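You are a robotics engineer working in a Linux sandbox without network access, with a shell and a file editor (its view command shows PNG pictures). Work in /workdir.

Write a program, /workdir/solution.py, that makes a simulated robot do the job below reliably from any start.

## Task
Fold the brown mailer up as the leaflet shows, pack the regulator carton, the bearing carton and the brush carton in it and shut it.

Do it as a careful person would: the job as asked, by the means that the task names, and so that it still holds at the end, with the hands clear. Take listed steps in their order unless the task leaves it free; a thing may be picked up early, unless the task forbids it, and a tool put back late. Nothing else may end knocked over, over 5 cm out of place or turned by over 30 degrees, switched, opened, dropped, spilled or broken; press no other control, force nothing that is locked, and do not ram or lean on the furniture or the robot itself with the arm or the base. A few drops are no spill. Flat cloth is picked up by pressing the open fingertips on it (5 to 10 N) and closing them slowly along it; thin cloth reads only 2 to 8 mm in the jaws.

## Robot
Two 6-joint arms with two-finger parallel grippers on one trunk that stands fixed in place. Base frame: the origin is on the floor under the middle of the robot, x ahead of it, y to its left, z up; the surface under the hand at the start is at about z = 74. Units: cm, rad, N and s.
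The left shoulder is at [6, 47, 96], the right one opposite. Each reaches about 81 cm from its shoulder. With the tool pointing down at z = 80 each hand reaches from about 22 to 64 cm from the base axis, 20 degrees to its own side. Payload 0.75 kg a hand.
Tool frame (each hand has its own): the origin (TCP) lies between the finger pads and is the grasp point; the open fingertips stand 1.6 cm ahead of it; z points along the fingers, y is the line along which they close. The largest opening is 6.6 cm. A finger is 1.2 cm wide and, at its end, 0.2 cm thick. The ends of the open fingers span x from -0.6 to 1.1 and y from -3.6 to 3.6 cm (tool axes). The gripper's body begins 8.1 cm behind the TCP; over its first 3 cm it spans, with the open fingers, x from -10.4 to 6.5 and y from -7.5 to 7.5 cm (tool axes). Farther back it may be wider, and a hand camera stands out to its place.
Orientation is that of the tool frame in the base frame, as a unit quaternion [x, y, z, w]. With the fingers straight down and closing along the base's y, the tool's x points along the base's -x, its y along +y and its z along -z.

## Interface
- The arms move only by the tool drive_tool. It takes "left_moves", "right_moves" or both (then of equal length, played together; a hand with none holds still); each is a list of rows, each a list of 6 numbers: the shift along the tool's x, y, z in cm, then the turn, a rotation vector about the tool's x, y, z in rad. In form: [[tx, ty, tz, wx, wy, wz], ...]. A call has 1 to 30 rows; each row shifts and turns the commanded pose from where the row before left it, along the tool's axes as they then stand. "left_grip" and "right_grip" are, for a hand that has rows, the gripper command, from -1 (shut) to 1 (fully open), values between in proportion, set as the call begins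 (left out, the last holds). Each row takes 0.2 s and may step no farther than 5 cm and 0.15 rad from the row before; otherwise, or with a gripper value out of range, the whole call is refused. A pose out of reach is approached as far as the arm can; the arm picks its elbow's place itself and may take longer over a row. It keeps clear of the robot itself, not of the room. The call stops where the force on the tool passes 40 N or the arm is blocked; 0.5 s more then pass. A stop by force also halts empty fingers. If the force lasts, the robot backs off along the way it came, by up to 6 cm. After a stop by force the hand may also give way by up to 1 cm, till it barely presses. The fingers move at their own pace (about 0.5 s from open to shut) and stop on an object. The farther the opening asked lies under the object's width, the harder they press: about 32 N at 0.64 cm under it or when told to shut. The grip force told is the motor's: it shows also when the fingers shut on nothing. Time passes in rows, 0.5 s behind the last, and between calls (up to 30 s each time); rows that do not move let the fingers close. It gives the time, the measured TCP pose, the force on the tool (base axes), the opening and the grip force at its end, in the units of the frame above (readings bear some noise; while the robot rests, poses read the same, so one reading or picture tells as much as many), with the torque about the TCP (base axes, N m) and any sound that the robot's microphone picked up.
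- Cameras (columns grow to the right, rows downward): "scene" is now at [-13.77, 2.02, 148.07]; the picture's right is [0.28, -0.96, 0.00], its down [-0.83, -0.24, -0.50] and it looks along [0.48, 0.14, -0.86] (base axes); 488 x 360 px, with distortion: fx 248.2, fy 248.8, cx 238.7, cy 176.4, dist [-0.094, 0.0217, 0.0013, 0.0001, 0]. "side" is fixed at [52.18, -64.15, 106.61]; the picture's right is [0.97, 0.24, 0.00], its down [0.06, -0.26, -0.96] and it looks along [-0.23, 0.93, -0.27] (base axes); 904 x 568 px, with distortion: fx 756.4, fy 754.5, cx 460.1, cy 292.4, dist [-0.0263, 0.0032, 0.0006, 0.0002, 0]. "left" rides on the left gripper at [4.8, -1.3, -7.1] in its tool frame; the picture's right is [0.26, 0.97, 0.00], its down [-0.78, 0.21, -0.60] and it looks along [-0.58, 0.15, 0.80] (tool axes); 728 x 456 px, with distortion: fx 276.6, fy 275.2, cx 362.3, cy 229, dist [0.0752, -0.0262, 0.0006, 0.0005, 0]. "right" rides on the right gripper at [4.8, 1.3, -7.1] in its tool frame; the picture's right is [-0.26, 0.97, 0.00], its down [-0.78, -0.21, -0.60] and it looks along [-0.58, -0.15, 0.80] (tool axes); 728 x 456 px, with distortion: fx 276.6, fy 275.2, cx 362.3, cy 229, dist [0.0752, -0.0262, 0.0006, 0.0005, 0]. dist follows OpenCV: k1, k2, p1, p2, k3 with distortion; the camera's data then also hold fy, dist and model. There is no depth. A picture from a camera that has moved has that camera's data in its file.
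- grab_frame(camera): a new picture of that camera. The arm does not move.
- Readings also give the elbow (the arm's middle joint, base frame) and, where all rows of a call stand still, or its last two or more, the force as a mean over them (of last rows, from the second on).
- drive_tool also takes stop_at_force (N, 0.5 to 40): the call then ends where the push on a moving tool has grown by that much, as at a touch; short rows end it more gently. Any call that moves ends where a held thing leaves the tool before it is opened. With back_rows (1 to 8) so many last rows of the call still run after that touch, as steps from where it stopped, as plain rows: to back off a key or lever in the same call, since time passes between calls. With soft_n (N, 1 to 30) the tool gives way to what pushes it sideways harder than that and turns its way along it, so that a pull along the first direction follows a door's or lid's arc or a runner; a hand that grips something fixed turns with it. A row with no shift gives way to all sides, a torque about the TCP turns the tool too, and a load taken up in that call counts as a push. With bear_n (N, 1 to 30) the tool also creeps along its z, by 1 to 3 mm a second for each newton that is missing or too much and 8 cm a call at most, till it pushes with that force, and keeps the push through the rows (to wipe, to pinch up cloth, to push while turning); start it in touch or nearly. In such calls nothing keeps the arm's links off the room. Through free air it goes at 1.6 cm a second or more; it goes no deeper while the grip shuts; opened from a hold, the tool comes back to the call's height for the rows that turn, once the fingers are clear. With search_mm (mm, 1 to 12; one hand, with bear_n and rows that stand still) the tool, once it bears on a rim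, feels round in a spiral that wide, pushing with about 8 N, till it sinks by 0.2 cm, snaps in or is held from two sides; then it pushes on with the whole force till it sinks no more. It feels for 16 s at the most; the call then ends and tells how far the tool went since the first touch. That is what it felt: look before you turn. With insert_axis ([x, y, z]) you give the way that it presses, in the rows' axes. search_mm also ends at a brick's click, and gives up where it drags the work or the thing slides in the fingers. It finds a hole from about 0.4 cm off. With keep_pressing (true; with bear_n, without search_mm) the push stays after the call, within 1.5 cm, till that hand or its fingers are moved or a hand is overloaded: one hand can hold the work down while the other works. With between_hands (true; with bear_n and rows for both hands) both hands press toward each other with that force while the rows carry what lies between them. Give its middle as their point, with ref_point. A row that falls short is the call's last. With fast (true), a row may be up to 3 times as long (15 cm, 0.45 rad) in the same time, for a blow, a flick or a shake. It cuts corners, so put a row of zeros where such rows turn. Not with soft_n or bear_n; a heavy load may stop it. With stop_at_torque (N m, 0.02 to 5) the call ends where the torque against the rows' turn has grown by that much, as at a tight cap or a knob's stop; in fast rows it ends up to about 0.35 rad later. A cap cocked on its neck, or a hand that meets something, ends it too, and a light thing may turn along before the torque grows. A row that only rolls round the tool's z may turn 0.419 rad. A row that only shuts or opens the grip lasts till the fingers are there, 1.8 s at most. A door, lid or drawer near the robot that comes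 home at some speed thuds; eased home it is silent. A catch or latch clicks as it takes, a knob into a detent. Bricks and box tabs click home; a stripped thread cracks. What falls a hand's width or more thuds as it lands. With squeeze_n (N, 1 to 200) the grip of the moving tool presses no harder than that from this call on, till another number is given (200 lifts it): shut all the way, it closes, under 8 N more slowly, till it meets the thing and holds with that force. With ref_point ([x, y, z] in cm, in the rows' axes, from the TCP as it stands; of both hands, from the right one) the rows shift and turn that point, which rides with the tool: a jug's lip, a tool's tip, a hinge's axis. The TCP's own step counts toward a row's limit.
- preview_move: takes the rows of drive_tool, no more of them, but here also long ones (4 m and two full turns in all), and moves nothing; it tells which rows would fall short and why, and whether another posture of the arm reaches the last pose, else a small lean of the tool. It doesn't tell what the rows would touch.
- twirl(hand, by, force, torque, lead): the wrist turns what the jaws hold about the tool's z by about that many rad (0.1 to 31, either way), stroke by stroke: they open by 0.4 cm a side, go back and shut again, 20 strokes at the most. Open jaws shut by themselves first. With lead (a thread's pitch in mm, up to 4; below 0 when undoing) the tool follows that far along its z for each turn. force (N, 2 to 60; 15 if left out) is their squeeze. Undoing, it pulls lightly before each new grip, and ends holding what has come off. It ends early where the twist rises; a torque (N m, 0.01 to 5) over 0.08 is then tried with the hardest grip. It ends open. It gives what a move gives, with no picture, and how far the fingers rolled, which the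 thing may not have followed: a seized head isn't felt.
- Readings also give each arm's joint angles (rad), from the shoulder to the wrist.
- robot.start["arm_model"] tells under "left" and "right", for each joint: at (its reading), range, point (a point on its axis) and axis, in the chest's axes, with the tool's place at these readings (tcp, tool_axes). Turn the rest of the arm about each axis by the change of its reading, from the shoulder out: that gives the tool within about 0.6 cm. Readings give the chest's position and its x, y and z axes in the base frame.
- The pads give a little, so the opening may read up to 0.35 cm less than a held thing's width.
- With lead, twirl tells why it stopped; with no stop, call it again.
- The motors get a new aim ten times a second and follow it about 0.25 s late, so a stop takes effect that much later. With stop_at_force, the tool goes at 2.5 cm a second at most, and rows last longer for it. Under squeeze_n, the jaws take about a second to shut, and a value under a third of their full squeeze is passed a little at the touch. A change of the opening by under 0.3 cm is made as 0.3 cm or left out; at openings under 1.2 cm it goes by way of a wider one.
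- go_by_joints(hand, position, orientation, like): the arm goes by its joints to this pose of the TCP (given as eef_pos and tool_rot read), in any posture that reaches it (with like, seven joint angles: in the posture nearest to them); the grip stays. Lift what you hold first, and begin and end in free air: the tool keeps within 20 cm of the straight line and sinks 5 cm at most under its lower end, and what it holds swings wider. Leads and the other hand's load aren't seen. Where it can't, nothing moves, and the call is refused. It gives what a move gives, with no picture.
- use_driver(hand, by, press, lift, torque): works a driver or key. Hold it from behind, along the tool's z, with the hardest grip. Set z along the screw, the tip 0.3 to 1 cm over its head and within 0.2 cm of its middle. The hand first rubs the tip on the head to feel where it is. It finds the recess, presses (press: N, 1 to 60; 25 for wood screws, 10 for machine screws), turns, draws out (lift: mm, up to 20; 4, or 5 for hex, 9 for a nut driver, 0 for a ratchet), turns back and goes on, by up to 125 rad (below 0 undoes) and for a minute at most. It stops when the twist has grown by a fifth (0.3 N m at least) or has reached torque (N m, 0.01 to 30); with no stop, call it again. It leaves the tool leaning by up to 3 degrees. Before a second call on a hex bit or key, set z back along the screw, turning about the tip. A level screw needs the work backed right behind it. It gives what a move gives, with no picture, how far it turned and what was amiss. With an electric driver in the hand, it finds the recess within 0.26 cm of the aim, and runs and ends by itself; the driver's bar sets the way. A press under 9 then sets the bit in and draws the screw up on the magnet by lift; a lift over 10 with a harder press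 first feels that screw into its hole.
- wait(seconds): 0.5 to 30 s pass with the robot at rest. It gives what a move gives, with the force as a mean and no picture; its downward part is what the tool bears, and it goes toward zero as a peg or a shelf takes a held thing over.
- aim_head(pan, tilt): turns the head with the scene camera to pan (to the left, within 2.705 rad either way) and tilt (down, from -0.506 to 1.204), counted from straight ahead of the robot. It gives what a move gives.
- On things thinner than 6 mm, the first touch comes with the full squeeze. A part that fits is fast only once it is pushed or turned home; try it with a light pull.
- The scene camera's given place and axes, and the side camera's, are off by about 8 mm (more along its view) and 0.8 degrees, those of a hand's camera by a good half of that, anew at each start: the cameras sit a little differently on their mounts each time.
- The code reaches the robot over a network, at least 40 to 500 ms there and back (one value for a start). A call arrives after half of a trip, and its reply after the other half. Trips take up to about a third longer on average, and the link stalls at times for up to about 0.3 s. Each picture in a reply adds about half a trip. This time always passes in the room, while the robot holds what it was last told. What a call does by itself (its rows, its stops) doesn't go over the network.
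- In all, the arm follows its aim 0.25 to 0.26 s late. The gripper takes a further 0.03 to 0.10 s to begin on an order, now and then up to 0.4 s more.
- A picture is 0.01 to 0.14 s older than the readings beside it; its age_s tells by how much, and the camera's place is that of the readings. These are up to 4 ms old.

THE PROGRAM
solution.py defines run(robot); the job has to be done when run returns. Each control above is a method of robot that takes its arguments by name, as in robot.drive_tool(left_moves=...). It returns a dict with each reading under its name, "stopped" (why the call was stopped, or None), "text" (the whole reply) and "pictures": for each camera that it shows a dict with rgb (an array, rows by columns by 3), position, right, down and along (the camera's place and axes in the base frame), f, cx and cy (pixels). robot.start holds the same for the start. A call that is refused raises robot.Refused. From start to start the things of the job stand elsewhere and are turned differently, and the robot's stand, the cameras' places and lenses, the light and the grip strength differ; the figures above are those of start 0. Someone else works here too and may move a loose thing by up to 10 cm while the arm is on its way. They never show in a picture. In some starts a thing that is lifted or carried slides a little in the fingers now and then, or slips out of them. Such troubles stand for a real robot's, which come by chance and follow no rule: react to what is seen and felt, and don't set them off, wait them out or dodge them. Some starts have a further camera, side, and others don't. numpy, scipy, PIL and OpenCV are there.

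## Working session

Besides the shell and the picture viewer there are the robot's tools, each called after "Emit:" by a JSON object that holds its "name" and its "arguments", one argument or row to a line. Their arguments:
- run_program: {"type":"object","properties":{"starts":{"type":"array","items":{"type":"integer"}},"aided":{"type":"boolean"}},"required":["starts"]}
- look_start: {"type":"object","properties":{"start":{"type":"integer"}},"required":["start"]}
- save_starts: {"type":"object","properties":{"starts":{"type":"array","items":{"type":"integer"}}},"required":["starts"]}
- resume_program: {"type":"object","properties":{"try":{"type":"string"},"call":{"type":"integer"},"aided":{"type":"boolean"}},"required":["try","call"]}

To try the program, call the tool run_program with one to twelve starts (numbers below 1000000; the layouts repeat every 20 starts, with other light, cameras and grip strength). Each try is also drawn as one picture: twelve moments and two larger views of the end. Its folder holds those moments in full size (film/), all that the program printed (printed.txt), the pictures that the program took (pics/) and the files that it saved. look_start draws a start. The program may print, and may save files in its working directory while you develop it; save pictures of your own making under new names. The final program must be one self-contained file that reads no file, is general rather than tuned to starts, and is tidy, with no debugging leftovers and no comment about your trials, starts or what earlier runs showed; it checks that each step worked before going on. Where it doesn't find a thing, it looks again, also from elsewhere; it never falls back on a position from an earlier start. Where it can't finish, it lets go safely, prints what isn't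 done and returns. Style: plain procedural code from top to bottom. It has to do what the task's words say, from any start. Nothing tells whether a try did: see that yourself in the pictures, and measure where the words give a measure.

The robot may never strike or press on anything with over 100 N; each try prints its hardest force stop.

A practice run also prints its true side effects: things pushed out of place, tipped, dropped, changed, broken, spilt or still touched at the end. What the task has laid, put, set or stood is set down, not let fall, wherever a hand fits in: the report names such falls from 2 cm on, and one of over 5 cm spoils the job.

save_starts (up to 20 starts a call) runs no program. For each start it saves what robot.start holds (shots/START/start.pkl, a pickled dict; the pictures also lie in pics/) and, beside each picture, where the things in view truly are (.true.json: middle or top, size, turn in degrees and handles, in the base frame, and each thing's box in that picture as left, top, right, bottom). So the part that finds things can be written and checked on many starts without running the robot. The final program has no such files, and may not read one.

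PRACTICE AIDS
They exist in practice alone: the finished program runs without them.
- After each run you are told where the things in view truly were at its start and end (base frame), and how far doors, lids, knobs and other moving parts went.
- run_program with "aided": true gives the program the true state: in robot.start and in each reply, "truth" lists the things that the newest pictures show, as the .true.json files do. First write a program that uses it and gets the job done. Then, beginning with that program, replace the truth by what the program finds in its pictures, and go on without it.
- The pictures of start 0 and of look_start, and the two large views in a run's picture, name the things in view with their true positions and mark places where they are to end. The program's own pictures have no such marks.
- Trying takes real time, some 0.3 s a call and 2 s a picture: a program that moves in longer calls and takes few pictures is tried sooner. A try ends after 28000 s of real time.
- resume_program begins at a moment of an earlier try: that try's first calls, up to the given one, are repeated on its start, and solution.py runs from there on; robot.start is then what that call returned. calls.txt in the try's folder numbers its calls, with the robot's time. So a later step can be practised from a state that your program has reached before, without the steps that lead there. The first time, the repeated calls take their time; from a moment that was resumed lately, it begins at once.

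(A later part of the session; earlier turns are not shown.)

```bash
cd /workdir && cat steps.py
```

```text
from mot import *
from geo import *
U_, V_ = V(1, 0, 0), V(0, 1, 0)
BACK, FRONT = V(0, 5.65, 0.15), V(0, -5.65, 0.15)
LIDS = ('back', 'lid', 'wingL', 'tuck', 'wingR', 'backearL', 'backearR')
def goto(robot, h, t, grip=None):
    move(robot, {h: swing(h, t)}, {} if grip is None else {h: grip}, step=4.0, free=True)
def jaws(w): return min(1.0, w / 3.3 - 1)
def hold(robot, h, u, v, R, force=32):
    S['touching'][h] = ('base',)
    move(robot, {h: [at(V(u, v, 3), R), at(V(u, v, 1.2), R)]}, {h: -1}, free=True)
    move(robot, {h: [at(V(u, v, 0.5), R, (0, 0, -8))]}, step=0.4)
    feel(robot, h, -UP * force)
def let_go(robot, h, up=3):
    move(robot, {h: [tip(h), lifted(tip(h), up)]}, free=True); S['touching'][h] = ()
def leaning(out, tilt, mount, aside=0):
    c, s = cs(tilt); z = -(out * s + UP * c); x = np.cross(UP, out); x = -x * np.sign(x @ mount)
    return turn(np.cross(UP, -x), aside) @ np.column_stack([x, np.cross(z, x), z])
def across(R, out): return -R[:, 1] * np.sign(R[:, 1] @ out)
def swung(t, hinge, axis, a):
    M = turn(axis, a); return hinge + M @ (t[0] - hinge), M @ t[1]
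def width(h): return S['r'][h + '_grip_width']
def find_edge(robot, h, edge, out, R, w, force):
    B = rz(S['box'][2]); centre = edge + across(R, out) * w / 2
    move(robot, {h: [at(centre + 0.9 * out + z * UP, R) for z in (3, 1.0)]}, {h: jaws(w)}, free=True); slack = width(h)
    move(robot, {h: [at(centre + 0.9 * out + 0.1 * UP, R, -3 * UP)]}, step=0.45)
    feel(robot, h, -5 * UP)
    p = local(tip(h)[0]); R = B.T @ tip(h)[1]
    move(robot, {h: [at(p - 1.2 * out, R, -4 * UP), at(p - 1.2 * out, R, -5 * UP - 0.7 * force * out)]}, step=0.3)
    got = local(tip(h)[0]); note('  edge', (p - centre) @ out, (got - centre) @ out, 'z', p[2] - centre[2], got[2] - centre[2], 'load', 50 * (width(h) - slack), S['r'][h + '_finger_force'])
    return got, B.T @ tip(h)[1], slack
def pry(robot, h, edge, out, length, R, w, want, upto=36):
    p, R, slack = find_edge(robot, h, edge, out, R, w, 8)
    load = lambda: want if 'fake' in S else 50 * (width(h) - slack)
    force = 7
    way = lambda a: at(p + out * length * (cs(a)[0] - 1) + UP * (length * cs(a)[1] - np.interp(a, (40, 70), (0, 1.2))), R, -force * out * np.interp(a, (20, 36, 70), (1, 0.7, 0.15)))
    for _ in range(5):
        force += min(4, max(0, want + 0.5 - load()))
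        move(robot, {h: [(*way(0)[:2], way(0)[2] - 4 * UP)]}); note('   force', force, 'load', load(), local(tip(h)[0]) - p)
        if load() > want - 0.6: break
    for part in ((3, 6), (9, 12), (16, 20, 25), (30, 36), (44, 52, 60, 68)):
        if part[0] > upto: break
        move(robot, {h: [way(a) for a in part]}, step=0.3); rep(f'{part[-1]} load {load():.1f} {(local(tip(h)[0]) - p).round(2)}', 'wall')
        if part[0] < 20: force += np.clip(want - load(), -2, 2)
    return p, R
def flick(robot, h, edge, out, length, R, w, force):
    p, R, slack = find_edge(robot, h, edge, out, R, w, force)
    way = lambda a: at(p + out * length * (cs(a)[0] - 1) + UP * length * cs(a)[1], R, -force * out * np.interp(a, (20, 36), (1, 0.7)))
    move(robot, {h: [(*way(0)[:2], way(0)[2] - 3 * UP)]})
    for part in ((4, 8, 12), (16, 20, 25), (30, 36)):
        move(robot, {h: [way(a) for a in part]}, step=0.3); rep(f'{part[-1]} load {50 * (width(h) - slack):.0f}')
    move(robot, {h: [tip(h), at(p + out * 0.3 + UP * 2, R), at(p + out + UP * 1.5, R)]}, step=1, free=True); rep('set')
def fold_over(robot, h, edge, out, length, R, w, upto, late=np.eye(3)):
    centre = edge + across(R, out) * w / 2
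    move(robot, {h: [at(centre + 0.9 * out + 0.1 * UP, R, -3 * UP)]}, step=0.45); feel(robot, h, -4 * UP)
    base = edge + UP * (local(tip(h)[0])[2] - centre[2])
    def way(a, away=0):
        c, s = cs(a); f = np.interp(a, (30, 60), (4, 0)) * (away == 0); r = length + away - np.interp(a, (0, 40, 80), (0.4, 0.7, 1.3))
        off = np.interp(a, (40, 90), (0, 0.2)); M = between((base, np.eye(3)), (base, late), np.interp(a, (80, 140), (0, 1)))[1]
        return at(base + out * (r * c + off * s - length) + UP * (r * s - off * c + 0.2 * (1 - c)) + M @ across(R, out) * w / 2, M @ R, -f * out)
    move(robot, {h: [(*way(0)[:2], way(0)[2] - 4 * UP)] + [way(a) for a in (8, 16, 24, 32, 40)]}, step=0.5); rep('40')
    move(robot, {h: [way(a) for a in np.linspace(40, upto, 2 + int((upto - 40) / 9))[1:]]}, step=1.2); rep(upto)
    return way
def lift_back(robot):
    h, g = 'left', 'right'
    edge, out, length = V(-13.72, 19.1, 0), -U_, 6.02
    R = leaning(out, 5, V_, -20); Rg = tool(g, -40, 32, 185)
    goto(robot, h, at(edge + V(0, 0, 9), R)); goto(robot, g, at(V(5, 13, 8), tool(g, 15, 38)))
    hold(robot, g, 5, 14, tool(g, 15, 38))
    look(robot, 'scene'); S['moving'] = LIDS
    flick(robot, h, edge, out, length, R, 4.4, 11)
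    way = fold_over(robot, h, edge, out, length, R, 4.4, 70); snap('b0')
    move(robot, {h: [way(55, 0.01), way(40, 0.5), way(30, 3.5)]}, free=True); rep('set')
    let_go(robot, g, 6); goto(robot, g, at(V(3, -2, 9), Rg)); hold(robot, g, 2, -1, Rg)
    hinge = edge - out * length + 0.15 * UP; axis = np.cross(out, UP)
    flap = lambda a, r: swung((hinge + r * out, leaning(out, 90, V_)), hinge, axis, a)
    move(robot, {h: [at(*flap(40, 8.5)), at(*flap(40, 4.0))]}, {h: jaws(4.4)}, step=1.2); rep('in'); snap('b1')
    move(robot, {h: [at(*flap(40, 4.0))] * 5}, {h: -1}); rep('pinch'); assert 'fake' in S or S['r'][h + '_grip_width'] > 0.02
    grip = lambda a: at(*swung(flap(np.interp(a, (0, 20, 50, 75), (40, 40, 5, -15)), 4.0), BACK, U_, a))
    move(robot, {h: [grip(a) for a in (10, 20, 30, 40, 50)]}, step=1.5); rep('50')
    move(robot, {h: [grip(a) for a in (60, 70, 80, 90, 96)]}, step=2); rep('100'); S['ang'].update(back=96); snap('b2')
    grip = lambda a: at(*swung(flap(np.interp(a, (48, 90), (0, -15)), 4.0), BACK, U_, a))
    move(robot, {h: [grip(a) for a in (90, 80, 70, 60, 48)]}, step=2)
    move(robot, {h: [grip(48)] * 3 + [lifted(grip(48), 0, 6)]}, {h: 0.5}, free=True); rep('free'); S['ang'].update(back=42); S['moving'] = ()
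def carry(robot, h, held, goal):
    start = S['box'].copy(); path = []
    for k in np.linspace(0, 1, 5)[1:]:
        S['box'] = start + (goal - start) * k; path.append(at(held[0] + 0.4 * UP, held[1]))
    move(robot, {h: path + [at(*held)]}, step=1.0); rep('carried')
def fetch(robot, goal):
    h, g = 'left', 'right'
    held = lambda a, u=-5.3: swung((V(u, 25.9, 0.15), leaning(-U_, 90, -V_)), BACK, U_, a)
    grip = lambda a, u=-5.3: at(*held(a, u))
    goto(robot, h, at(V(-22, 4, 20), tool(h, 0, 20, 160)))
    goto(robot, h, grip(42, -12), 1); snap('d0'); S['moving'] = LIDS
    move(robot, {h: [grip(42)]}); move(robot, {h: [grip(42)] * 5}, {h: -1}); rep('pinch'); assert 'fake' in S or S['r'][h + '_grip_width'] > 0.02
    let_go(robot, g, 8)
    R = tool(g, 10, 38)
    goto(robot, g, at(V(17, 0, 11), tool(g, 10, 25, 90))); goto(robot, g, at(V(17, 0, 8), R))
    carry(robot, h, held(42), goal)
    move(robot, {h: [grip(42)] * 3 + [grip(42, -14)]}, {h: 1}, free=True); S['moving'] = ()
    look(robot, 'scene'); true_box()
    hold(robot, g, 14.8, 0, R)
def on_wall(side, a, r, u, off):
    c, s = cs(a)
    return V(u, side * (5.65 + r * c + off * s), 0.15 + r * s - off * c)
def settle(robot, h, t, n=2, most=1.0):
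    for _ in range(n):
        miss = t[0] - tip(h)[0]
        if np.linalg.norm(miss) < 0.25: break
        move(robot, {h: [(aim(h)[0] + miss * min(1, most / np.linalg.norm(miss)), t[1], aim(h)[2])]}, step=0.5)
        rep(f"miss {(tip(h)[0] - t[0]).round(2)} F {S['r'][h + '_contact_force']}", 'front', 'back')
def normal(side, a): return V(0, -side * cs(a)[1], cs(a)[0])
def crease(robot, h, side, goal):
    for force in (14, 22, 28, 31, 31, 31, 31, 31, 31, 31):
        p = local(tip(h)[0]); a = np.degrees(np.arctan2(p[2] - 0.35, side * p[1] - 5.65))
        if a > goal: break
        feel(robot, h, rz(S['box'][2]) @ normal(side, a) * force)
        assert np.linalg.norm(local(tip(h)[0]) - p) < 1.5
        rep(f"{force} {a:.0f} {local(tip(h)[0]).round(1)} F {S['r'][h + '_contact_force']}", 'front', 'back')
def overfold_back(robot, top=156):
    h = 'left'
    way = lambda a, r, tilt, u=-4.5, off=0.6: at(on_wall(1, a, r, u, off), tool(h, np.interp(a, (35, 80), (-3, 10)), tilt, 90), normal(1, a) * np.clip(a - 40, 0, 120) * 0.24 / r)
    goto(robot, h, way(50, 22, 70, -17), -1); goto(robot, h, way(33, 19, 82, -15)); S['moving'] = LIDS
    path = [(50, 19.5, 82), (65, 19.5, 82), (80, 19.5, 82), (95, 19.5, 80), (108, 19, 72), (120, 17, 62), (130, 13, 52), (136, 9.5, 40), (141, 6.8, 30)]
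    move(robot, {h: [way(33, 19, 82)] + [way(*p) for p in path]}, step=2); rep('152'); S['ang'].update(back=152); snap('d1')
    move(robot, {h: [way(147, 6.5, 25, off=0.35)]}, step=0.5); crease(robot, h, 1, 151); look(robot, 'side'); rep('top'); S['ang'].update(back=top); snap('d2')
    move(robot, {h: [tip(h)] + [way(*p) for p in path[:1:-1]] + [way(75, 19.5, 82), way(75, 19.5, 82, -15)]}, step=2, free=True); look(robot, 'side'); rep('free')
    S['ang'].update(back=85); S['moving'] = ()
def fold_front(robot, top=156):
    h = 'left'; R = leaning(-V_, 5, -U_); edge = V(4, -12.55, 0)
    goto(robot, h, at(V(-20, -6, 20), tool(h, 0, 20, 60))); goto(robot, h, at(V(-12, -9, 14), R)); goto(robot, h, at(V(4, -9, 8), R))
    S['moving'] = ('front', 'frontearL', 'frontearR')
    flick(robot, h, edge, -V_, 6.9, R, 6.0, 13)
    way = fold_over(robot, h, edge, -V_, 6.9, R, 6.0, 110); S['ang'].update(front=110); snap('f0')
    move(robot, {h: [way(a) for a in range(100, 49, -10)] + [lifted(way(45), 6)]}, free=True); rep('free'); S['ang'].update(front=52)
    R = leaning(-V_, 12, -U_); way = lambda a, r=6.0, off=0.5: at(on_wall(-1, a, r, 4, off), R, normal(-1, a) * np.clip(a - 50, 0, 120) * 0.27 / r)
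    goto(robot, h, at(V(4, -13, 9), R), -1)
    move(robot, {h: [at(V(4, -13, 3), R), at(V(4, -11.2, 3), R), at(V(4, -9.6, 4.6), R)] + [way(a) for a in range(80, 141, 10)]}, step=1.5); rep('150')
    move(robot, {h: [way(148, off=0.3)]}, step=0.5); crease(robot, h, -1, 146); rep('top'); S['ang'].update(front=top); snap('f1')
    move(robot, {h: [tip(h)] + [way(a) for a in range(140, 69, -10)] + [at(V(4, -10, 10), R)]}, step=1.5, free=True); rep('free'); S['ang'].update(front=85); S['moving'] = ()
def on_ear(h, side, e, r, off, z):
    c, n = cs(e)
    return V(sign(h) * (8.5 + r * c + off * n), side * (5.8 - r * n + off * c), z)
def push_ear(robot, h, side, top=160):
    name = ('back' if side > 0 else 'front') + 'ear' + h[0].upper(); S['moving'] = (name,); wall = name[:-4]
    def way(e, r=4.3, off=0.75):
        f = lambda *y: np.interp(e, (30, 90, 120, 160), y)
        R = tool(h, f(5, -10, -14, -15), 58, 76) if side > 0 else tool(h, f(-20, -10, 0, 8), f(48, 54, 57, 54), f(60, 75, 80, 100))
        z = 3.4 if side > 0 else 2.9
        return at(on_ear(h, side, e, r, off, z) + V_ * side * z * f(0.1, 0.12, 0.25, 0.4), R, -V(sign(h) * cs(e)[1], side * cs(e)[0], 0) * np.interp(e, (0, 155), (0, 2.5)))
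    goto(robot, h, lifted(way(-20 * (side > 0), 12, 1), 5), -1)
    first = -42 if side > 0 else -20
    move(robot, {h: [way(first, 8, 1.5) if side > 0 else way(0, 9, 3.6), way(first, 4.4, 1.5)]}); snap(name + '0')
    for part in ((first, first / 2, 0, 15, 30), (45, 60, 75, 90), (105, 120, 135), (145, top)):
        move(robot, {h: [way(e) for e in part]}, step=1.0); rep(part[-1], wall); S['ang'][name] = part[-1]; snap(name + str(part[-1]))
    move(robot, {h: [way(e) for e in (140, 120, 100, 80)] + [lifted(way(80, 4, 9), 3)]}, step=1.5, free=True); rep('free', wall); S['ang'][name] = 88; S['moving'] = ()
def right_wall(robot, h, side, top=93):
    R = tool(h, 20, 58, 10) if side > 0 else tool(h, -25, 52, 60)
    way = lambda a, u=7.3: at(on_wall(side, a, 5.3, sign(h) * u, 0.6), R); S['moving'] = ('front', 'back')
    goto(robot, h, at(V(sign(h) * 21, 0, 9), tool(h, 0, 52, 60)), -1); goto(robot, h, lifted(way(50, 20), 4))
    move(robot, {h: [way(50, 14), way(50), way(70), way(top)]}, step=1.5); rep('pushed', 'front', 'back')
    move(robot, {h: [way(70), way(55), lifted(way(50, 20), 4)]}, free=True); rep('free', 'front', 'back'); S['moving'] = ()
def home(robot, h, grip=None):
    goto(robot, h, at(V(sign(h) * 22, -3, 14), tool(h, 0, 12, 90)), grip)
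def hold_front(robot, h, u=5.0, force=18):
    s = sign(h); R = leaning(-V_, 0, s * U_, 0); R = turn(V_, s * 17) @ R; p = V(s * u, -5.65, 4.8); S['touching'][h] = ('front',)
    goto(robot, h, at(p + V(s * 2, -1, 9), R), jaws(4))
    move(robot, {h: [at(p + V(0, -0.5, 0), R)]}, free=True)
    move(robot, {h: [at(p, R)] * 5}, {h: -1}); rep(f'held {width(h)}')
    feel(robot, h, -UP * force); rep('pressed')
def raise_side(robot, h):
    s = sign(h); out = s * U_; N = h[0].upper(); S['moving'] = ('outer' + N, 'top' + N, 'inner' + N)
    edge = V(s * 23.18, 0.2, 0); R0 = leaning(out, 5, -V_)
    goto(robot, h, at(edge + 9 * UP, R0))
    pry(robot, h, edge, out, 7.1, R0, 4.4, 6, 68)
    R = leaning(out, 0, -V_)
    held = lambda a: at(V(s * (8.82 + 6.9 * cs(a)[0] + 0.68 * cs(a)[0]), -2.2, 3.6 + 6.9 * cs(a)[1] + 0.68 * cs(45 + a / 2)[1]), R)
    move(robot, {h: [at(V(s * 17.6, -2.2, 7.8), R), at(V(s * 21.0, -2.2, 6.5), R), at(V(s * 21.0, -2.2, 1.8), R), at(V(s * 18.5, -2.2, 2.0), R)]}, {h: 1}, step=1.5, free=True); rep('low', 'wall')
    move(robot, {h: [held(0)]}, step=1); move(robot, {h: [held(0)] * 5}, {h: -1}); rep(f'pinch {width(h)}', 'wall'); assert 'fake' in S or width(h) > 0.05
    move(robot, {h: [held(a) for a in (10, 20, 30, 40, 50, 60)]}, step=1); rep('60', 'wall', 'ear')
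    move(robot, {h: [held(a) for a in (70, 80, 90)]}, step=1); rep('90', 'wall', 'ear'); snap('s0'); look(robot, 'side')
    move(robot, {h: [held(a) for a in (75, 60, 45)]}, step=1)
    move(robot, {h: [held(45)] * 3 + [(held(45)[0] + rz(S['box'][2]) @ V(s * 2, 0, 5), held(45)[1])]}, {h: 1}, free=True); rep('free', 'wall', 'ear')
    S['ang'].update({'outer' + N: 40, 'top' + N: 12, 'inner' + N: 12}); S['moving'] = ()
def roll_side(robot, h):
    s = sign(h); out = s * U_; N = h[0].upper(); parts = ('outer' + N, 'top' + N, 'inner' + N)
    def way(u, z, tilt, w=6.6, f=(0, 0, 0)):
        R = tool(h, 0, tilt, 178)
        return at(V(s * u, -2.4, z) - across(R, out * cs(tilt)[0] - UP * cs(tilt)[1]) * w / 2, R, f)
    say = lambda t: rep(f"{t} w {width(h)} {S['r'][h + '_finger_force']} {local(tip(h)[0]).round(1)}", 'wall', 'ear')
    goto(robot, h, at(V(s * 24, -3, 17), tool(h, 0, 12, 90))); goto(robot, h, way(21, 11, 8), 1); S['moving'] = parts
    move(robot, {h: [way(19, 9.3, 10), way(14, 10.2, 16), way(10, 10.3, 17), way(6.5, 9.9, 17)]}, step=1.2); say('first'); S['ang'].update(zip(parts, (90, 21, 21))); snap('r0')
    move(robot, {h: [way(5.3, 9.5, 17), way(4.3, 8.7, 17), way(3.7, 7.6, 17)]}, step=0.6); say('flat'); S['ang'].update(zip(parts, (90, 45, 45))); snap('r1')
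    for u, z, tilt, w in ((3.6, 5.8, 12, 5.7), (4.2, 3.6, 6, 4.8), (5.0, 2.3, 2, 4.0), (5.8, 1.6, 0, 3.2)):
        move(robot, {h: [way(u, z, tilt, w)] * 2}, {h: jaws(w)}, step=0.7); say(w)
    z = local(tip(h)[0])[2]
    move(robot, {h: [way(7.0, z + 0.2, 0, 2.0), way(7.9, z + 0.5, 0, 1.0), way(7.9, z + 0.7, 0, 1.0)]}, {h: -1}); say('shut')
    move(robot, {h: [way(7.9, z + 0.7, 0, 1.0)] * 2}); say('wait')
    S['ang'].update(zip(parts, (90, 90, 90))); snap('r4')
    move(robot, {h: [way(7.9, z + 0.7, 0, 1.0)] * 3}, {h: -1}, squeeze_n=8); say('eased')
    for dz in (0.2, -0.3, -0.8):
        move(robot, {h: [way(7.9, z + dz, 0, 1.0, -UP * 8)]}, step=0.3); say('down')
        if 'click' in S['r']['text']: break
    move(robot, {h: [way(7.9, 2.2, 0, 1)] * 3}, {h: jaws(3.5)}, squeeze_n=200); say('opened')
    move(robot, {h: [way(7.9, 12, 0, 1)]}, free=True); rep('free'); S['moving'] = ()
def right_back(robot, h, top=94):
    way = lambda a, u=5.0: at(on_wall(1, a, 20.5, sign(h) * u, 0.6), tool(h, np.interp(a, (50, 80), (-8, 10)), 82, 90), normal(1, a) * np.clip(a - 60, 0, 120) * 0.012)
    goto(robot, h, at(V(sign(h) * 24, 4, 22), tool(h, 0, 45, 90)), -1); goto(robot, h, way(52, 15)); S['moving'] = LIDS
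    move(robot, {h: [way(52)] + [way(a) for a in (60, 75, 88, top)]}, step=2); rep('pushed'); S['ang'].update(back=90)
    move(robot, {h: [way(88), way(76), way(70), way(70, 15)]}, step=2, free=True); rep('free', 'wall'); S['ang'].update(back=85); S['moving'] = ()
    goto(robot, h, at(V(sign(h) * 24, 2, 22), tool(h, 0, 45, 90)))
def seat(robot, h, u=8.5):
    s = sign(h); R = tool(h, 0, 0, 178); N = h[0].upper(); S['moving'] = ('outer' + N, 'top' + N, 'inner' + N)
    move(robot, {h: [at(V(s * u, -2.2, 9), R)] * 3}, {h: -1}, free=True)
    move(robot, {h: [at(V(s * u, -2.2, 7.3), R, -4 * UP)]}, step=0.5); rep(f'on {local(tip(h)[0]).round(2)}', 'wall')
    for f in (10, 20): feel(robot, h, -UP * f); rep(f'{f} {local(tip(h)[0]).round(2)}', 'wall')
    let_go(robot, h, 4); rep('seated', 'wall'); S['moving'] = ()
def leave_front(robot, h):
    t = tip(h); move(robot, {h: [t] * 3 + [lifted(t, 0, 6)]}, {h: jaws(3)}, free=True); S['touching'][h] = (); rep('left alone')
def on(name, p, R, f=(0, 0, 0), **ang):
    M, t = fold(name, {'back': 90, **ang}); return at(M @ p + t, M @ R, f)
def on_tuck(h, t, u=4.5, f=(0, 0, 0), a=0):
    return on('tuck', V(sign(h) * u, 26.7, 0.15), leaning(sign(h) * U_, 90, -V_), f, tuck=t, lid=a)
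def beside(robot, h, grip=None):
    goto(robot, h, at(V(sign(h) * 22, 2, 19), tool(h, 0, 50, 90)), grip)
def take_tuck(robot, h, t):
    goto(robot, h, at(V(sign(h) * 24, 2, 21), tool(h, 0, 40, 0)), 1); goto(robot, h, on_tuck(h, t, 16)); S['moving'] = LIDS
    move(robot, {h: [on_tuck(h, t)]}, free=True); move(robot, {h: [on_tuck(h, t)] * 5}, {h: -1}); rep(f'tuck {width(h)}', 'lid', 'tuck')
def crease_tuck(robot, h):
    for part in ((15, 30, 45), (60, 75, 90), (100, 112), (90, 70, 45)):
        move(robot, {h: [on_tuck(h, t, f=-6 * UP) for t in part]}, step=1); rep(part[-1], 'lid', 'tuck'); S['ang']['tuck'] = part[-1]; snap(f't{part[-1]}')
def dip_lid(robot, h):
    S['moving'] = LIDS
    for part in ((8, 16), (24, 32), (40, 50), (58, 66), (50, 40, 30)):
        move(robot, {h: [on_tuck(h, 48, f=-3 * UP, a=a) for a in part]}, step=1); rep(f"{part[-1]} {S['r'][h + '_contact_force']}", 'lid', 'tuck'); S['ang']['lid'] = part[-1]; snap(f'a{part[-1]}')
def leave_tuck(robot, h, t, a=0):
    move(robot, {h: [on_tuck(h, t, a=a)] * 3 + [on_tuck(h, t, 17, a=a)]}, {h: jaws(4)}, free=True); rep('left tuck', 'lid', 'tuck')
def fold_wing(robot, h, lasts=(1.9,)):
    s = sign(h); N = 'wing' + h[0].upper(); R = leaning(s * U_, 90, V_); S['moving'] = (N,)
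    def way(a, w=6.6, d=4.7, off=0.3):
        c, n = cs(a); return on('lid', V(s * (7.7 + d * c + off * n), 19.0, 0.15 + d * n - off * c - w / 2), R)
    say = lambda t: rep(f"{t} w {width(h)} {S['r'][h + '_finger_force']} {local(tip(h)[0]).round(1)}", 'lid', 'tuck')
    goto(robot, h, way(-10, d=12), 1); move(robot, {h: [way(-22)]}, free=True); snap('w0')
    for part in ((-10, 0, 15, 30), (45, 60, 75), (90, 105, 118)):
        move(robot, {h: [way(a) for a in part]}, step=0.8); say(part[-1]); S['ang'][N] = part[-1]
    snap('w1')
    for a, w in ((122, 4.9), (135, 3.9), (147, 3.0)):
        move(robot, {h: [way(a, w)] * 2}, {h: jaws(w)}, step=0.7); say(a)
    for w in lasts:
        end = on('lid', V(s * 3.2, 19.0, w / 2), R)
        move(robot, {h: [end] * 3}, {h: jaws(w)}); say('squeezed'); S['ang'][N] = 160; snap('w2')
        move(robot, {h: [way(135), way(110), way(90), way(75)]}, {h: 1}, step=1); say('back')
        if w != lasts[-1]: move(robot, {h: [way(90), way(105), way(118), way(130)]}, step=1)
    move(robot, {h: [way(20, d=12)]}, free=True); S['ang'][N] = 92; S['moving'] = ()
def backstop(robot, h):
    R = tool(h, 35, 62, 90); S['touching'][h] = ('back',)
    goto(robot, h, at(V(sign(h) * 20, 7, 12), tool(h, 0, 62, 90)), -1)
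    move(robot, {h: [at(V(sign(h) * 9, 9, 8), tool(h, 20, 62, 90)), at(V(0, 7.5, 5.5), R), at(V(0, 5.7, 5.2), R)]}, step=1.5); rep('stop', 'lid')
def pointing(back, mount):
    z = -unit(back); x = -unit(mount - z * (mount @ z)); return np.column_stack([x, np.cross(z, x), z])
def track(robot, h, path, step=0.8, most=2.0, say=None):
    extra = np.zeros(3)
    for t in path:
        move(robot, {h: [(t[0] + extra, *t[1:])]}, step=step); miss = t[0] - tip(h)[0]
        extra = extra + 0.8 * miss; extra *= min(1, most / (np.linalg.norm(extra) + 1e-9))
        if say: rep(f"{local(tip(h)[0]).round(1)} miss {(miss @ rz(S['box'][2])).round(1)} F {S['r'][h + '_contact_force']}", *say)
def shut(robot, h):
    s = sign(h); S['moving'] = ('lid', 'tuck', 'wingL', 'wingR'); w = 4.0; far = 3.4
    spot = lambda n, v, a, t, off=0.15: (lambda M, d: M @ V(0, v, -off) + d)(*fold(n, dict(back=90, lid=a, tuck=t)))
    fork = lambda lean: turn(U_, lean) @ tool(h, 0, 20, 90)
    def way(a, t, off=0.15):
        c, n = cs(t); front = spot('tuck', 23.51 + far, a, t, off)
        d = spot('lid', 23.51 - np.sqrt(w ** 2 - (far * n) ** 2) + far * c, a, t) - front
        lean = max(0, np.degrees(np.arctan2(d[2], d[1])))
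        return at(front + V(0, *cs(lean)) * w / 2, fork(lean))
    goto(robot, h, at(V(s * 14, -3, 22), fork(0)), jaws(w)); goto(robot, h, way(33, 43, 3))
    track(robot, h, [way(*p) for p in ((33, 43, 1), (33, 48), (33, 66), (35, 84), (38, 100), (42, 110), (47, 116), (54, 117), (62, 116), (70, 113))], say=('lid', 'tuck'))
    S['ang'].update(lid=70, tuck=113); snap('c70'); look(robot, 'side'); S['ang'].update(tuck=105)
    top = lambda a, lean, w, f=0: at(spot('lid', 20.0, a, 0) - V(0, *cs(lean)) * w / 2, fork(lean), -UP * f)
    move(robot, {h: [top(70, 12, 4)]}, step=0.7); rep('up', 'lid', 'tuck')
    move(robot, {h: [top(72, 0, 6.6)]}, {h: 1}, step=0.7); rep('open', 'lid', 'tuck')
    for a in (80, 87, 92):
        move(robot, {h: [top(a, 0, 6.6, 3)]}, step=0.5); rep(f"{a} {S['r'][h + '_contact_force']}", 'lid', 'tuck'); S['ang'].update(lid=a)
    move(robot, {h: [top(94, 0, 6.6, 12)]}, step=0.3); rep(f"pressed {local(tip(h)[0]).round(1)} {S['r'][h + '_contact_force']}", 'lid', 'tuck')
    let_go(robot, h, 5); rep('free', 'lid', 'tuck')
def hold_rim(robot, h):
    s = sign(h); R = tool(h, -5, 58, 90); S['touching'][h] = tuple(n + h[0].upper() for n in ('outer', 'top', 'inner', 'frontear', 'backear'))
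    goto(robot, h, at(V(s * 18, -1, 13), R), -1)
    track(robot, h, [at(V(s * 10.5, -1, 9), R), at(V(s * 8.4, -1, 8.3), R), at(V(s * 8.3, -1, 8.0), R)], step=1.5, say=('lid',))
    move(robot, {h: [(aim(h)[0] - 0.6 * UP, aim(h)[1], -5 * UP)]}, step=0.3)
    feel(robot, h, rz(S['box'][2]) @ V(-s * 3, 0, -16)); rep(f'rim {local(tip(h)[0]).round(2)}', 'lid')
```

```bash
cd /workdir && cat dev.py vis0.py dry.py show.py; cat runs/036_start10/solution.py; cat tmp/b2.py; cat tmp/top.py
```

```text
import json,glob,pickle,numpy as np,cv2
from tools_mont import mont
def project(cam,P):
    P=np.asarray(P,float)-np.asarray(cam['position'])
    x=P@np.asarray(cam['right']); y=P@np.asarray(cam['down']); z=P@np.asarray(cam['along'])
    z=np.where(z>1e-3,z,np.nan)
    x=x/z;y=y/z;r2=x*x+y*y
    k1,k2,p1,p2,k3=cam['dist']
    r2=np.where(r2<2.9,r2,np.nan)
    g=1+k1*r2+k2*r2*r2+k3*r2**3
    xd=x*g+2*p1*x*y+p2*(r2+2*x*x); yd=y*g+p1*(r2+2*y*y)+2*p2*x*y
    return np.stack([cam['f']*xd+cam['cx'],cam['fy']*yd+cam['cy']],-1)
def loadcam(png):
    c=json.load(open(png[:-4]+'.json')); c['rgb']=cv2.imread(png)[:,:,::-1].copy(); return c
def truth(s):
    T={}
    for f in glob.glob(f'shots/{s}/pics/*.true.json'):
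        for t in json.load(open(f))['things']: T[t['name']]=t
    return T
def start(s): return pickle.load(open(f'shots/{s}/start.pkl','rb'))
def warp(cam,G):
    uv=np.nan_to_num(project(cam,G),nan=-10).astype(np.float32)
    return cv2.remap(cam['rgb'],uv[...,0],uv[...,1],cv2.INTER_LINEAR)
import numpy as np, cv2
from scipy.spatial.transform import Rotation as Rot
from scipy.optimize import least_squares
from scipy.ndimage import map_coordinates
from dev import project
HALF=np.array([(0,29.75),(5.0,29.75),(5.9,29.57),(6.65,29.08),(7.12,28.3),(7.3,27.4),(7.3,23.55),(7.72,23.5),(7.72,22.7),(13.7,20.65),(13.7,17.6),(12.6,15.9),(11.2,14.4),(9.5,13.25),(7.9,12.7),
 (8.5,12.3),(11.4,12.05),(13.85,10.7),(13.85,6.2),(13.6,5.85),(15.75,5.75),(15.8,5.4),(23.2,5.1),(23.2,3.95),(23.45,3.8),(23.45,2.1),(23.2,1.95),(23.2,0),
 (23.2,-1.95),(23.45,-2.1),(23.45,-3.8),(23.2,-3.95),(23.2,-5.1),(15.8,-5.4),(15.75,-5.75),(13.6,-5.85),(13.85,-6.2),(13.85,-10.7),(11.4,-12.05),(8.5,-12.3),(8.5,-12.55),(1.05,-12.55),(0.75,-11.8),(0,-11.5)])
def outline(H):
    return np.vstack([H,H[-2:0:-1]*[-1,1]])
def cardness(rgb):
    f=cv2.GaussianBlur(rgb.astype(np.float32),(0,0),0.7)
    r,g,b=f[...,0],f[...,1],f[...,2]
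    return r-g, f.max(-1)
def moved(cam,x):
    R=Rot.from_rotvec(x[3:6]).as_matrix(); c=dict(cam)
    c['position']=np.asarray(cam['position'])+x[:3]
    for k in ('right','down','along'): c[k]=R@cam[k]
    return c
def samples(H,step=0.5):
    O=outline(H); out=[]
    for i in range(len(O)):
        a,b=O[i],O[(i+1)%len(O)]; L=np.linalg.norm(b-a)
        if L<0.8: continue
        n=int(L/step)
        for t in (np.arange(n)+0.5)/n: out.append((i,t))
    return np.array([o[0] for o in out]),np.array([o[1] for o in out])
def pts(H,idx,t):
    O=outline(H); a,b=O[idx],O[(idx+1)%len(O)]; d=b-a; d/=np.linalg.norm(d,axis=1)[:,None]
    return a+(b-a)*t[:,None], np.stack([-d[:,1],d[:,0]],1)
def world(P,m,z):
    c,s=np.cos(m[2]),np.sin(m[2])
    return np.stack([m[0]+c*P[:,0]-s*P[:,1],m[1]+s*P[:,0]+c*P[:,1],np.broadcast_to(z,len(P))],1)
def match(cam,m,H,idx,t,rng,C,V):
    P,N=pts(H,idx,t); W=world(P,m,74.3); W2=world(P+0.1*N,m,74.3)
    facing=((np.asarray(cam['position'])-W)*(W2-W)).sum(1)>0
    uv=project(cam,W); n=project(cam,W2)-uv
    T=project(cam,world(P+0.1*np.stack([N[:,1],-N[:,0]],1),m,74.3))-uv; T/=np.linalg.norm(T,axis=1)[:,None]
    n=n-T*(n*T).sum(1)[:,None]; n/=np.linalg.norm(n,axis=1)[:,None]
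    s=np.arange(-rng-3,rng+3.1,0.5)
    X=np.nan_to_num(uv[:,None]+n[:,None]*s[None,:,None],nan=-99)
    c=map_coordinates(C,[X[...,1],X[...,0]],order=1,cval=np.nan); v=map_coordinates(V,[X[...,1],X[...,0]],order=1,cval=np.nan)
    g=c[:,4:-8]-c[:,8:-4]
    ok=(c[:,:-12]>8)&(c[:,12:]<-4)
    g=np.where(ok,g,0); g=np.nan_to_num(g); j=g.argmax(1); i=np.arange(len(j)); good=(g[i,j]>6)&(j>0)&(j<g.shape[1]-1)
    j=np.clip(j,1,g.shape[1]-2); den=g[i,j-1]-2*g[i,j]+g[i,j+1]; off=np.where(den<0,0.5*(g[i,j-1]-g[i,j+1])/np.minimum(den,-1e-6),0)
    q=uv+n*(s[6:-6][j]+0.5*off)[:,None]
    return good,q,n,np.where(facing,74.15,74.3)
def fit(cam,m,H):
    idx,t=samples(H); C,V=cardness(cam['rgb']); x=np.zeros(6)
    for rng in (25,20,12,6,3,3):
        good,q,n,z=match(moved(cam,x),m,H,idx,t,rng,C,V)
        W=world(pts(H,idx,t)[0],m,z)[good]
        f=lambda x:np.concatenate([np.nan_to_num(((project(moved(cam,x),W)-q[good])*n[good]).sum(1)),x[:3]/2,x[3:]/0.1])
        x=least_squares(f,x,loss='soft_l1',f_scale=rng/6,x_scale=[1,1,1,.03,.03,.03]).x
    return x,(idx[good],t[good],q[good],n[good],z[good]),np.median(np.abs(f(x)))
import numpy as np, cv2, sys, importlib
from kin import *
from geo import *
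import mot
from mot import S
from dev import start, truth
def hexa(a, b, n=0.7):
    # a,b = (x0,x1,y0,y1,z) two end rectangles; surface samples
    out = []
    for t in np.linspace(0, 1, max(2, int(abs(a[4]-b[4])/n)+2)):
        x0, x1, y0, y1, z = np.array(a)*(1-t)+np.array(b)*t
        X, Y = np.meshgrid(np.linspace(x0, x1, max(2, int(abs(x1-x0)/n)+2)), np.linspace(y0, y1, max(2, int(abs(y1-y0)/n)+2)))
        k = np.ones(X.shape, bool)
        if 0 < t < 1: k[1:-1, 1:-1] = False
        out.append(np.c_[X[k], Y[k], np.full(k.sum(), z)])
    return np.vstack(out)
FING = np.vstack([hexa((-.6, .6, 0, .2, 1.6), (-2.6, 3.0, 0.1, 2.5, -3.7), .5), hexa((-2.6, 3.0, .1, 2.5, -3.7), (-2.6, 3.0, .1, 2.5, -8), .8)])
BODY = np.vstack([hexa((-3.5, 3.5, -7.5, 7.5, -8), (-3.5, 3.5, -7.5, 7.5, -10.5)), hexa((3.5, 6.5, -2.8, 2.8, -8), (3.5, 6.5, -2.8, 2.8, -10)),
    hexa((-12, -4, -2.7, 2.7, -9.3), (-12, -4, -2.7, 2.7, -14)), hexa((-3, 3, -3, 3, -10.5), (-3, 3, -3, 3, -22), 1.2)])
def cloud(p, R, w):
    F = np.vstack([FING+[0, w/2, 0], (FING+[0, w/2, 0])*[1, -1, 1]])
    return F@R.T+p, BODY@R.T+p
def pdist(P, name, ang):
    R, t = fold(name, ang); Q = (P-t)@R; V = np.array(PANELS[name][3], float); A = V; B = np.roll(V, -1, 0); D = B-A
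    d = Q[:, None, :2]-A; k = np.clip((d*D).sum(-1)/((D*D).sum(-1)+1e-9), 0, 1)
    e = np.linalg.norm(d-k[..., None]*D, axis=-1).min(1)
    cr = ((A[:, 1] > Q[:, None, 1]) != (B[:, 1] > Q[:, None, 1])) & (d[..., 0] < D[:, 0]*d[..., 1]/np.where(D[:, 1] == 0, 1e-9, D[:, 1]))
    e[cr.sum(1) % 2 == 1] = 0
    return np.hypot(e, Q[:, 2]-0.15).min()-0.15
class Fake:
    class Refused(Exception): pass
    def __init__(s, n):
        s.start = start(n); s.q = {h: joints(s.start, h) for h in SIDE}; s.cmd = {h: pose(s.start, h) for h in SIDE}; s.w = {h: 6.6 for h in SIDE}; s.t = 0; s.shots = []; s.truth = list(truth(n).values()); s.start['truth'] = s.truth
    def reply(s):
        r = dict(time=s.t, stopped=None, text='', truth=s.truth, pictures={})
        for h in SIDE:
            q = S['aim'][h]-S['off'][h]; p, R = fk(h, q)
            r.update({h+'_eef_pos': p, h+'_tool_rot': Rot.from_matrix(R).as_quat(), h+'_joint angles': np.insert(q, 2, 0), h+'_grip_width': s.w[h], h+'_contact_force': -S['push'][h], h+'_finger_force': 0.0})
        return r
    def drive_tool(s, **a):
        n = max(len(a.get(h+'_moves', [])) for h in SIDE); s.t += 0.2*n+0.7; worst = {}
        for h in SIDE:
            if h+'_grip' in a: s.w[h] = 3.3*(a[h+'_grip']+1)
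            for m in a.get(h+'_moves', []):
                if np.linalg.norm(m[:3]) > 5 or np.linalg.norm(m[3:]) > 0.15: print('   !!! ROW TOO LONG', h, m)
        from scipy.spatial import cKDTree
        rows = S['rows']; c = S['box']; B = rz(c[2]); C = np.array([c[0], c[1], 74.])
        for i in range(n):
            cl = {}
            for h in SIDE:
                q = rows[h][i] if h in rows else S['aim'][h]
                cl[h] = cloud(*fk(h, q), s.w[h])
                if h not in rows: continue
                e, w, _, _ = fk(h, q, True); worst[h[0]+':reach'] = min(worst.get(h[0]+':reach', 99), 60.6-np.linalg.norm(w-shoulder(h)))
                worst[h[0]+':q5'] = min(worst.get(h[0]+':q5', 99), abs(q[4])*5)
                A = np.vstack(cl[h])
                worst[h[0]+':beam'] = min(worst.get(h[0]+':beam', 99), np.hypot(np.maximum(A[:, 0]-17.7, 0), np.maximum(A[:, 2]-83.3, 0)).min())
                worst[h[0]+':table'] = min(worst.get(h[0]+':table', 99), cl[h][1][:, 2].min()-76)
                if i % 2 == 0 or i == n-1:
                  for part, P in zip('fb', cl[h]):
                    P = (P-C)@B
                    for name in PANELS:
                        if name in S['touching'].get(h, ()) and part == 'f' or corners(name, S['ang'])[:, 2].max() < 0.5 or name in S['moving']: continue
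                        k = h[0]+part+':'+name; worst[k] = min(worst.get(k, 99), pdist(P, name, S['ang']))
            worst['hands'] = min(worst.get('hands', 99), cKDTree(np.vstack(cl['left'])).query(np.vstack(cl['right']), distance_upper_bound=5)[0].min())
        bad = {k: round(float(v), 1) for k, v in worst.items() if v < 1.0}
        if bad: print('   call', S['calls']+1, S.get('stage'), bad)
        return s.reply()
    def wait(s, seconds): return s.reply()
    def grab_frame(s, camera):
        r = s.reply(); r['pictures'] = {camera: None}; return r
    def check(s, tag):
        c = S['box']; B = rz(c[2]); C = np.array([c[0], c[1], 74.]); out = {}
        for h in SIDE:
            for part, P in zip('fb', cloud(*fk(h, S['aim'][h]), s.w[h])):
                for name in PANELS:
                    if corners(name, S['ang'])[:, 2].max() > 0.5:
                        d = pdist((P-C)@B, name, S['ang'])
                        if d < 1: out[h[0]+part+':'+name] = round(float(d), 1)
        print('   snap', tag, out)
    def snap(s, tag):
        c = S['box']; B = rz(c[2]); C = np.array([c[0], c[1], 74.]); k = 7; ims = []
        for ax in (np.array([[1, 0, 0], [0, -1, 0]]), np.array([[1, 0, 0], [0, 0, -1]]), np.array([[0, 1, 0], [0, 0, -1]])):
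            top = ax[1, 1] != 0; im = np.full((330, 420 if ax[0, 0] else 330, 3), 255, np.uint8)
            px = lambda P: ((P@ax.T)*k+[im.shape[1]/2, 200 if top else 310]).round().astype(np.int32)
            beam = (np.array([[17.7, y, z] for y, z in ((-40, 77), (50, 77), (50, 83.3), (-40, 83.3))])-C)@B
            cv2.polylines(im, [px(beam)], True, (160, 160, 160))
            for h, col in (('left', (255, 120, 0)), ('right', (0, 150, 0))):
                for x, y in px((np.vstack(cloud(*fk(h, S['aim'][h]), s.w[h]))-C)@B): cv2.circle(im, (int(x), int(y)), 0, col)
            for name in PANELS: cv2.polylines(im, [px(corners(name, S['ang']))], True, (0, 0, 200))
            ims.append(im)
        im = np.hstack(ims); cv2.putText(im, tag, (5, 15), 0, 0.5, (0, 0, 0)); s.shots.append(im)
if __name__ == '__main__':
    r = Fake(int(sys.argv[1])); S['fake'] = r; r.want = sys.argv[2:]
    import solution
    try: solution.run(r)
    except ValueError as e:
        import traceback; print([(f.name, f.lineno) for f in traceback.extract_tb(e.__traceback__)][1:-2], e)
    finally:
        print('time', round(r.t), 'calls', S['calls'])
        if r.shots: cv2.imwrite('tmp/d.png', np.vstack(r.shots))
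import sys,glob,os,cv2
from tools_mont import mont
# usage: show.py [run-glob] cam cols scale [x0 y0 x1 y1] ; newest run by default
a=sys.argv[1:]
d=sorted(glob.glob('runs/'+(a[0] if a[0]!='-' else '')+'*'))[-1]
fs=[f for f in sorted(glob.glob(d+'/pics/*.png')) if any(f.endswith('_'+c+'.png') for c in a[1].split(',')) and not os.path.basename(f).startswith('000')]
sel=os.environ.get('SEL')
if sel: fs=eval('fs['+sel+']') if ':' in sel else [f for f in fs if int(os.path.basename(f).split('_')[0]) in eval('['+sel+']')]
ims=[cv2.imread(f) for f in fs]
if len(a)>4: x0,y0,x1,y1=map(int,a[4:8]); ims=[i[y0:y1,x0:x1] for i in ims]
mont(ims,int(a[2]),'tmp/a.png',scale=float(a[3]),labels=[os.path.basename(f)[:-4] for f in fs]); print(d,len(fs))
import sys; sys.path.insert(0,'/workdir')
from steps import *
def run(robot):
    begin(robot)
    S['off']={'left':np.radians([0.3,-0.3,0.3,-0.4,-0.9,-0.6]),'right':np.radians([-1.5,0.7,-1,2.1,2.6,0.7])}
    S['aim']={h:q_now(h) for h in SIDE}
    S['box']=V(35.5,1.3,np.radians(-92.65))
    lift_back(robot); mark('b'); fetch(robot,V(38.5,7,np.radians(-90))); mark('c')
    overfold_back(robot); mark('d'); fold_front(robot); mark('f'); S['ang'].update(backearL=-33,backearR=-33,frontearL=-11,frontearR=-11,back=92)
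    goto(robot,'left',at(V(-20,-6,14),tool('left',0,25,90)))
    push_ear(robot,'left',1); push_ear(robot,'left',-1); mark('e2')
    home(robot,'left'); hold_front(robot,'left'); let_go(robot,'right',8); mark('e3')
    push_ear(robot,'right',1); push_ear(robot,'right',-1); home(robot,'right'); look(robot,'side'); mark('e4')
    raise_side(robot,'right'); mark('s1'); right_back(robot,'right'); mark('rb')
    roll_side(robot,'right'); look(robot,'side'); mark('s2')
import sys; sys.path.insert(0,'/workdir')
from dev import *
from kin import *
from vis0 import *
np.set_printoptions(linewidth=200,suppress=True)
data=pickle.load(open('tmp/cal.pkl','rb')); H=np.load('tmp/H.npy')
for s in (10,15):
  for h in SIDE:
    D=[d for d in data if d[0]==s and d[1]==h]
    X=[fit(d[2],d[3],H)[0] for d in D]
    for name,ng in (('offsets',0),('+sag',1)):
        A=[];b=[]
        for d,x in zip(D,X):
            q,p,R=d[7:10]; c=np.asarray(d[2]['position']); tip=p+1.6*R[:,2]
            J=jac(h,q,tip); e,w,_,_=fk(h,q,True)
            sk=lambda v:np.array([[0,-v[2],v[1]],[v[2],0,-v[0]],[-v[1],v[0],0]])
            M=np.block([[R,-sk(tip-c)@R],[np.zeros((3,3)),R]])
            B=np.zeros((6,3)); B[:2,:2]=np.eye(2); B[:3,2]=np.cross([0,0,1],tip-[*d[3][:2],0]); B[5,2]=1
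            g=jac(h,q,w)[2]*1.0+jac(h,q,w+R[:,2]*10)[2]*1.0
            Jg=J[:,[1,2,4]]*(-g[[1,2,4]]/80)*ng
            W=np.array([1,1,1,20,20,20])[:,None]/0.08
            A.append(W*np.hstack([J,M,B,Jg])); b.append(W[:,0]*np.concatenate([x[:3]+np.cross(x[3:],tip-c),x[3:]]))
        pri=1/np.array([.01,.02,.02,.04,.04,.06,.3,.3,.3,.008,.008,.008,.05,.05,.005,.02,.02,.02])
        A=np.vstack(A+[np.diag(pri)]); b=np.concatenate(b+[np.zeros(len(pri))])
        z=np.linalg.lstsq(A,b,rcond=None)[0]; r=((A@z-b)[:-len(pri)].reshape(-1,6)/W.T)
        print(s,h,name,'dq',np.degrees(z[:6]).round(1),'cam',z[6:9].round(2),np.degrees(z[9:12]).round(1),z[12:15].round(3),np.degrees(z[15:]).round(1),'rms',r[:,:3].std(0).round(2),np.degrees(r[:,3:].std(0)).round(2))
        if s==10 and h=='right' and ng: print(np.hstack([r[:,:3],np.degrees(r[:,3:])]).round(2))
import sys; sys.path.insert(0,'/workdir')
from dev import *
from geo import *
from kin import rz
ims=[]
k=3.6
for s in range(20):
    cam=loadcam(f'shots/{s}/pics/000_scene.png'); T=truth(s)
    xs=np.arange(80,5,-1/k); ys=np.arange(55,-40,-1/k)
    G=np.stack([*np.meshgrid(xs,ys,indexing='ij'),np.full((len(xs),len(ys)),74.)],-1)
    im=warp(cam,G)[:,:,::-1].copy()
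    im=np.clip(im*1.3,0,255).astype(np.uint8)
    px=lambda P:np.c_[(55-P[:,1])*k,(80-P[:,0])*k].round().astype(np.int32)
    m=T['brown mailer']; B=rz(np.radians(m['yaw']))
    for n in PANELS: cv2.polylines(im,[px(corners(n,{})@B.T+m['centre'])],True,(0,255,255))
    for n,t in T.items():
        if 'mailer' in n or 'centre' not in t or 'size' not in t: continue
        a,b=t['size'][:2]; P=np.array([[a,b,0],[a,-b,0],[-a,-b,0],[-a,b,0]])/2
        cv2.polylines(im,[px(P@rz(np.radians(t['yaw'])).T+t['centre'])],True,(0,0,255) if 'carton' in n else (255,0,255))
    cv2.line(im,(0,int((80-17.7)*k)),(999,int((80-17.7)*k)),(255,255,255))
    for x in range(20,80,10):
        for y in range(-30,55,10): cv2.circle(im,(int((55-y)*k),int((80-x)*k)),2 if y==0 else 1,(255,255,255),-1)
    cv2.putText(im,str(s),(5,20),0,0.7,(0,0,255),2); ims.append(im)
cv2.imwrite('tmp/a.png',np.vstack([np.hstack(ims[i:i+5]) for i in range(0,20,5)]))
```

```bash
cd /workdir && python tmp/top.py >/dev/null 2>&1; ls runs | tail -50; ls shots/0 shots/0/pics; cat shots/0/pics/000_scene.true.json | head -c 3000; cat shots/0/pics/000_scene.json
```

```text
002_start10
003_start10
003_start15
004_start0
004_start15
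005_start10
006_start10
007_start10
008_start10
009_start10
010_start10
011_start10
012_start10
013_start10
014_start10
015_start10
016_start10
017_start10
018_start10
019_start10
020_start10
021_start10
022_start10
023_start10
024_start10
025_start10
026_start10
027_start10
028_start10
029_start10
030_start10
031_start10
032_start10
033_start10
034_start10
035_start10
036_start10
037_start10
038_start10
039_start10
040_start10
041_start10
042_start10
043_start10
044_start10
shots/0:
pics
start.pkl

shots/0/pics:
000_left.json
000_left.png
000_left.true.json
000_right.json
000_right.png
000_right.true.json
000_scene.json
000_scene.png
000_scene.true.json
000_side.json
000_side.png
000_side.true.json
{"time_s": 0.0, "things": [{"name": "brown mailer", "centre": [28.9, 13.6, 74.1], "size": [17.6, 11.3, 0.3], "yaw": -48.0, "tilt": 0, "foot_top_z": [74.0, 74.3], "box": [209, 152, 268, 189]}, {"name": "regulator carton", "centre": [49.3, -6.3, 75.0], "size": [8.5, 5.2, 2.0], "yaw": 87.0, "tilt": 0, "foot_top_z": [74.0, 76.0], "box": [290, 131, 316, 149]}, {"name": "brown mailer inside", "top": [29.2, 13.8, 74.3], "size": [13.2, 8.6], "yaw": -48.0}, {"name": "bearing carton", "centre": [58.9, 16.7, 74.8], "size": [4.6, 4.6, 1.7], "yaw": 136.0, "tilt": 0, "foot_top_z": [74.0, 75.7], "box": [243, 104, 259, 116]}, {"name": "brush carton", "centre": [57.7, 5.0, 74.8], "size": [6.2, 3.6, 1.6], "yaw": -144.0, "tilt": 0, "foot_top_z": [74.0, 75.6], "box": [270, 110, 285, 125]}, {"name": "brown mailer right front ear", "centre": [29.6, -0.6, 74.1], "handles": [[31.2, -1.8, 74.1]], "moves": "turns", "axis": [-0.74, -0.67, 0.0], "pivot": [27.8, 1.1, 74.1], "now": -0.0, "shut_open": [90.0, 0.0], "box": [268, 172, 288, 191]}, {"name": "brown mailer right inner wall", "centre": [42.2, -1.1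, 74.1], "handles": [[43.9, -3.1, 74.1]], "moves": "turns", "axis": [-0.74, -0.67, 0.0], "pivot": [39.9, 1.4, 74.1], "now": 0.0, "shut_open": [90.0, 0.0], "box": [272, 140, 301, 167]}, {"name": "brown mailer right wall top", "centre": [39.7, 1.6, 74.1], "moves": "turns", "axis": [-0.74, -0.67, 0.0], "pivot": [39.5, 1.9, 74.1], "now": 0.0, "shut_open": [90.0, 0.0], "box": [270, 145, 286, 167]}, {"name": "brown mailer right outer wall", "centre": [37.2, 4.4, 74.1], "moves": "turns", "axis": [-0.74, -0.67, 0.0], "pivot": [34.8, 7.0, 74.1], "now": -0.0, "shut_open": [90.0, 0.0], "box": [253, 145, 285, 175]}, {"name": "brown mailer left lid wing", "centre": [35.5, 33.3, 74.1], "handles": [[34.5, 36.0, 74.1]], "moves": "turns", "axis": [0.74, 0.67, 0.0], "pivot": [37.1, 31.3, 74.1], "now": 0.0, "shut_open": [90.0, 0.0], "box": [181, 134, 204, 155]}, {"name": "brown mailer left back ear", "centre": [28.2, 27.8, 74.1], "handles": [[26.7, 28.9, 74.1]], "moves": "turns", "axis": [0.74, 0.67, 0.0], "pivot": [30.1, 26.0, 74.1], "now": 0.0, "shut_open": [90.0, 0.0], "box": [190, 155, 209, 174]}, {"name": "brown mailer lid", "centre": [42.4, 25.6, 74.1], "moves": "turns", "axis": [0.67, -0.74, 0.0], "pivot": [38.3, 22.0, 74.1], "now": -0.0, "shut_open": [90.0, 0.0], "box": [193, 120, 241, 154]}, {"name": "brown mailer back wall", "centre": [35.7, 19.7, 74.1], "moves": "turns", "axis": [0.67, -0.74, 0.0], "pivot": [33.1, 17.4, 74.1], "now": -0.0, "shut_open": [90.0, 0.0], "box": [202, 139, 252, 169]}, {"name": "brown mailer front wall", "centre": [22.2, 7.5, 74.1], "moves": "turns", "axis": [-0.67, 0.74, 0.0], "pivot": [24.7, 9.8, 74.1], "now": 0.0, "shut_open": [90.0, 0.0], "box": [237, 176, 277, 197]}, {"name": "brown mailer tuck flap", "centre": [48.7, 31.4, 74.1], "handles": [[50.4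, 32.9, 74.1]], "moves": "turns", "axis": [0.67, -0.74, 0.0], "pivot": [46.4, 29.3, 74.1], "now": -0.0, "sh{"position": [-13.77, 2.02, 148.07], "right": [0.2809, -0.9597, 0.0], "down": [-0.8294, -0.2428, -0.5032], "along": [0.4829, 0.1414, -0.8642], "f": 248.2, "cx": 238.7, "cy": 176.4, "fy": 248.8, "dist": [-0.094, 0.0217, 0.0013, 0.0001, 0], "model": "radial", "age_s": 0.12}
```

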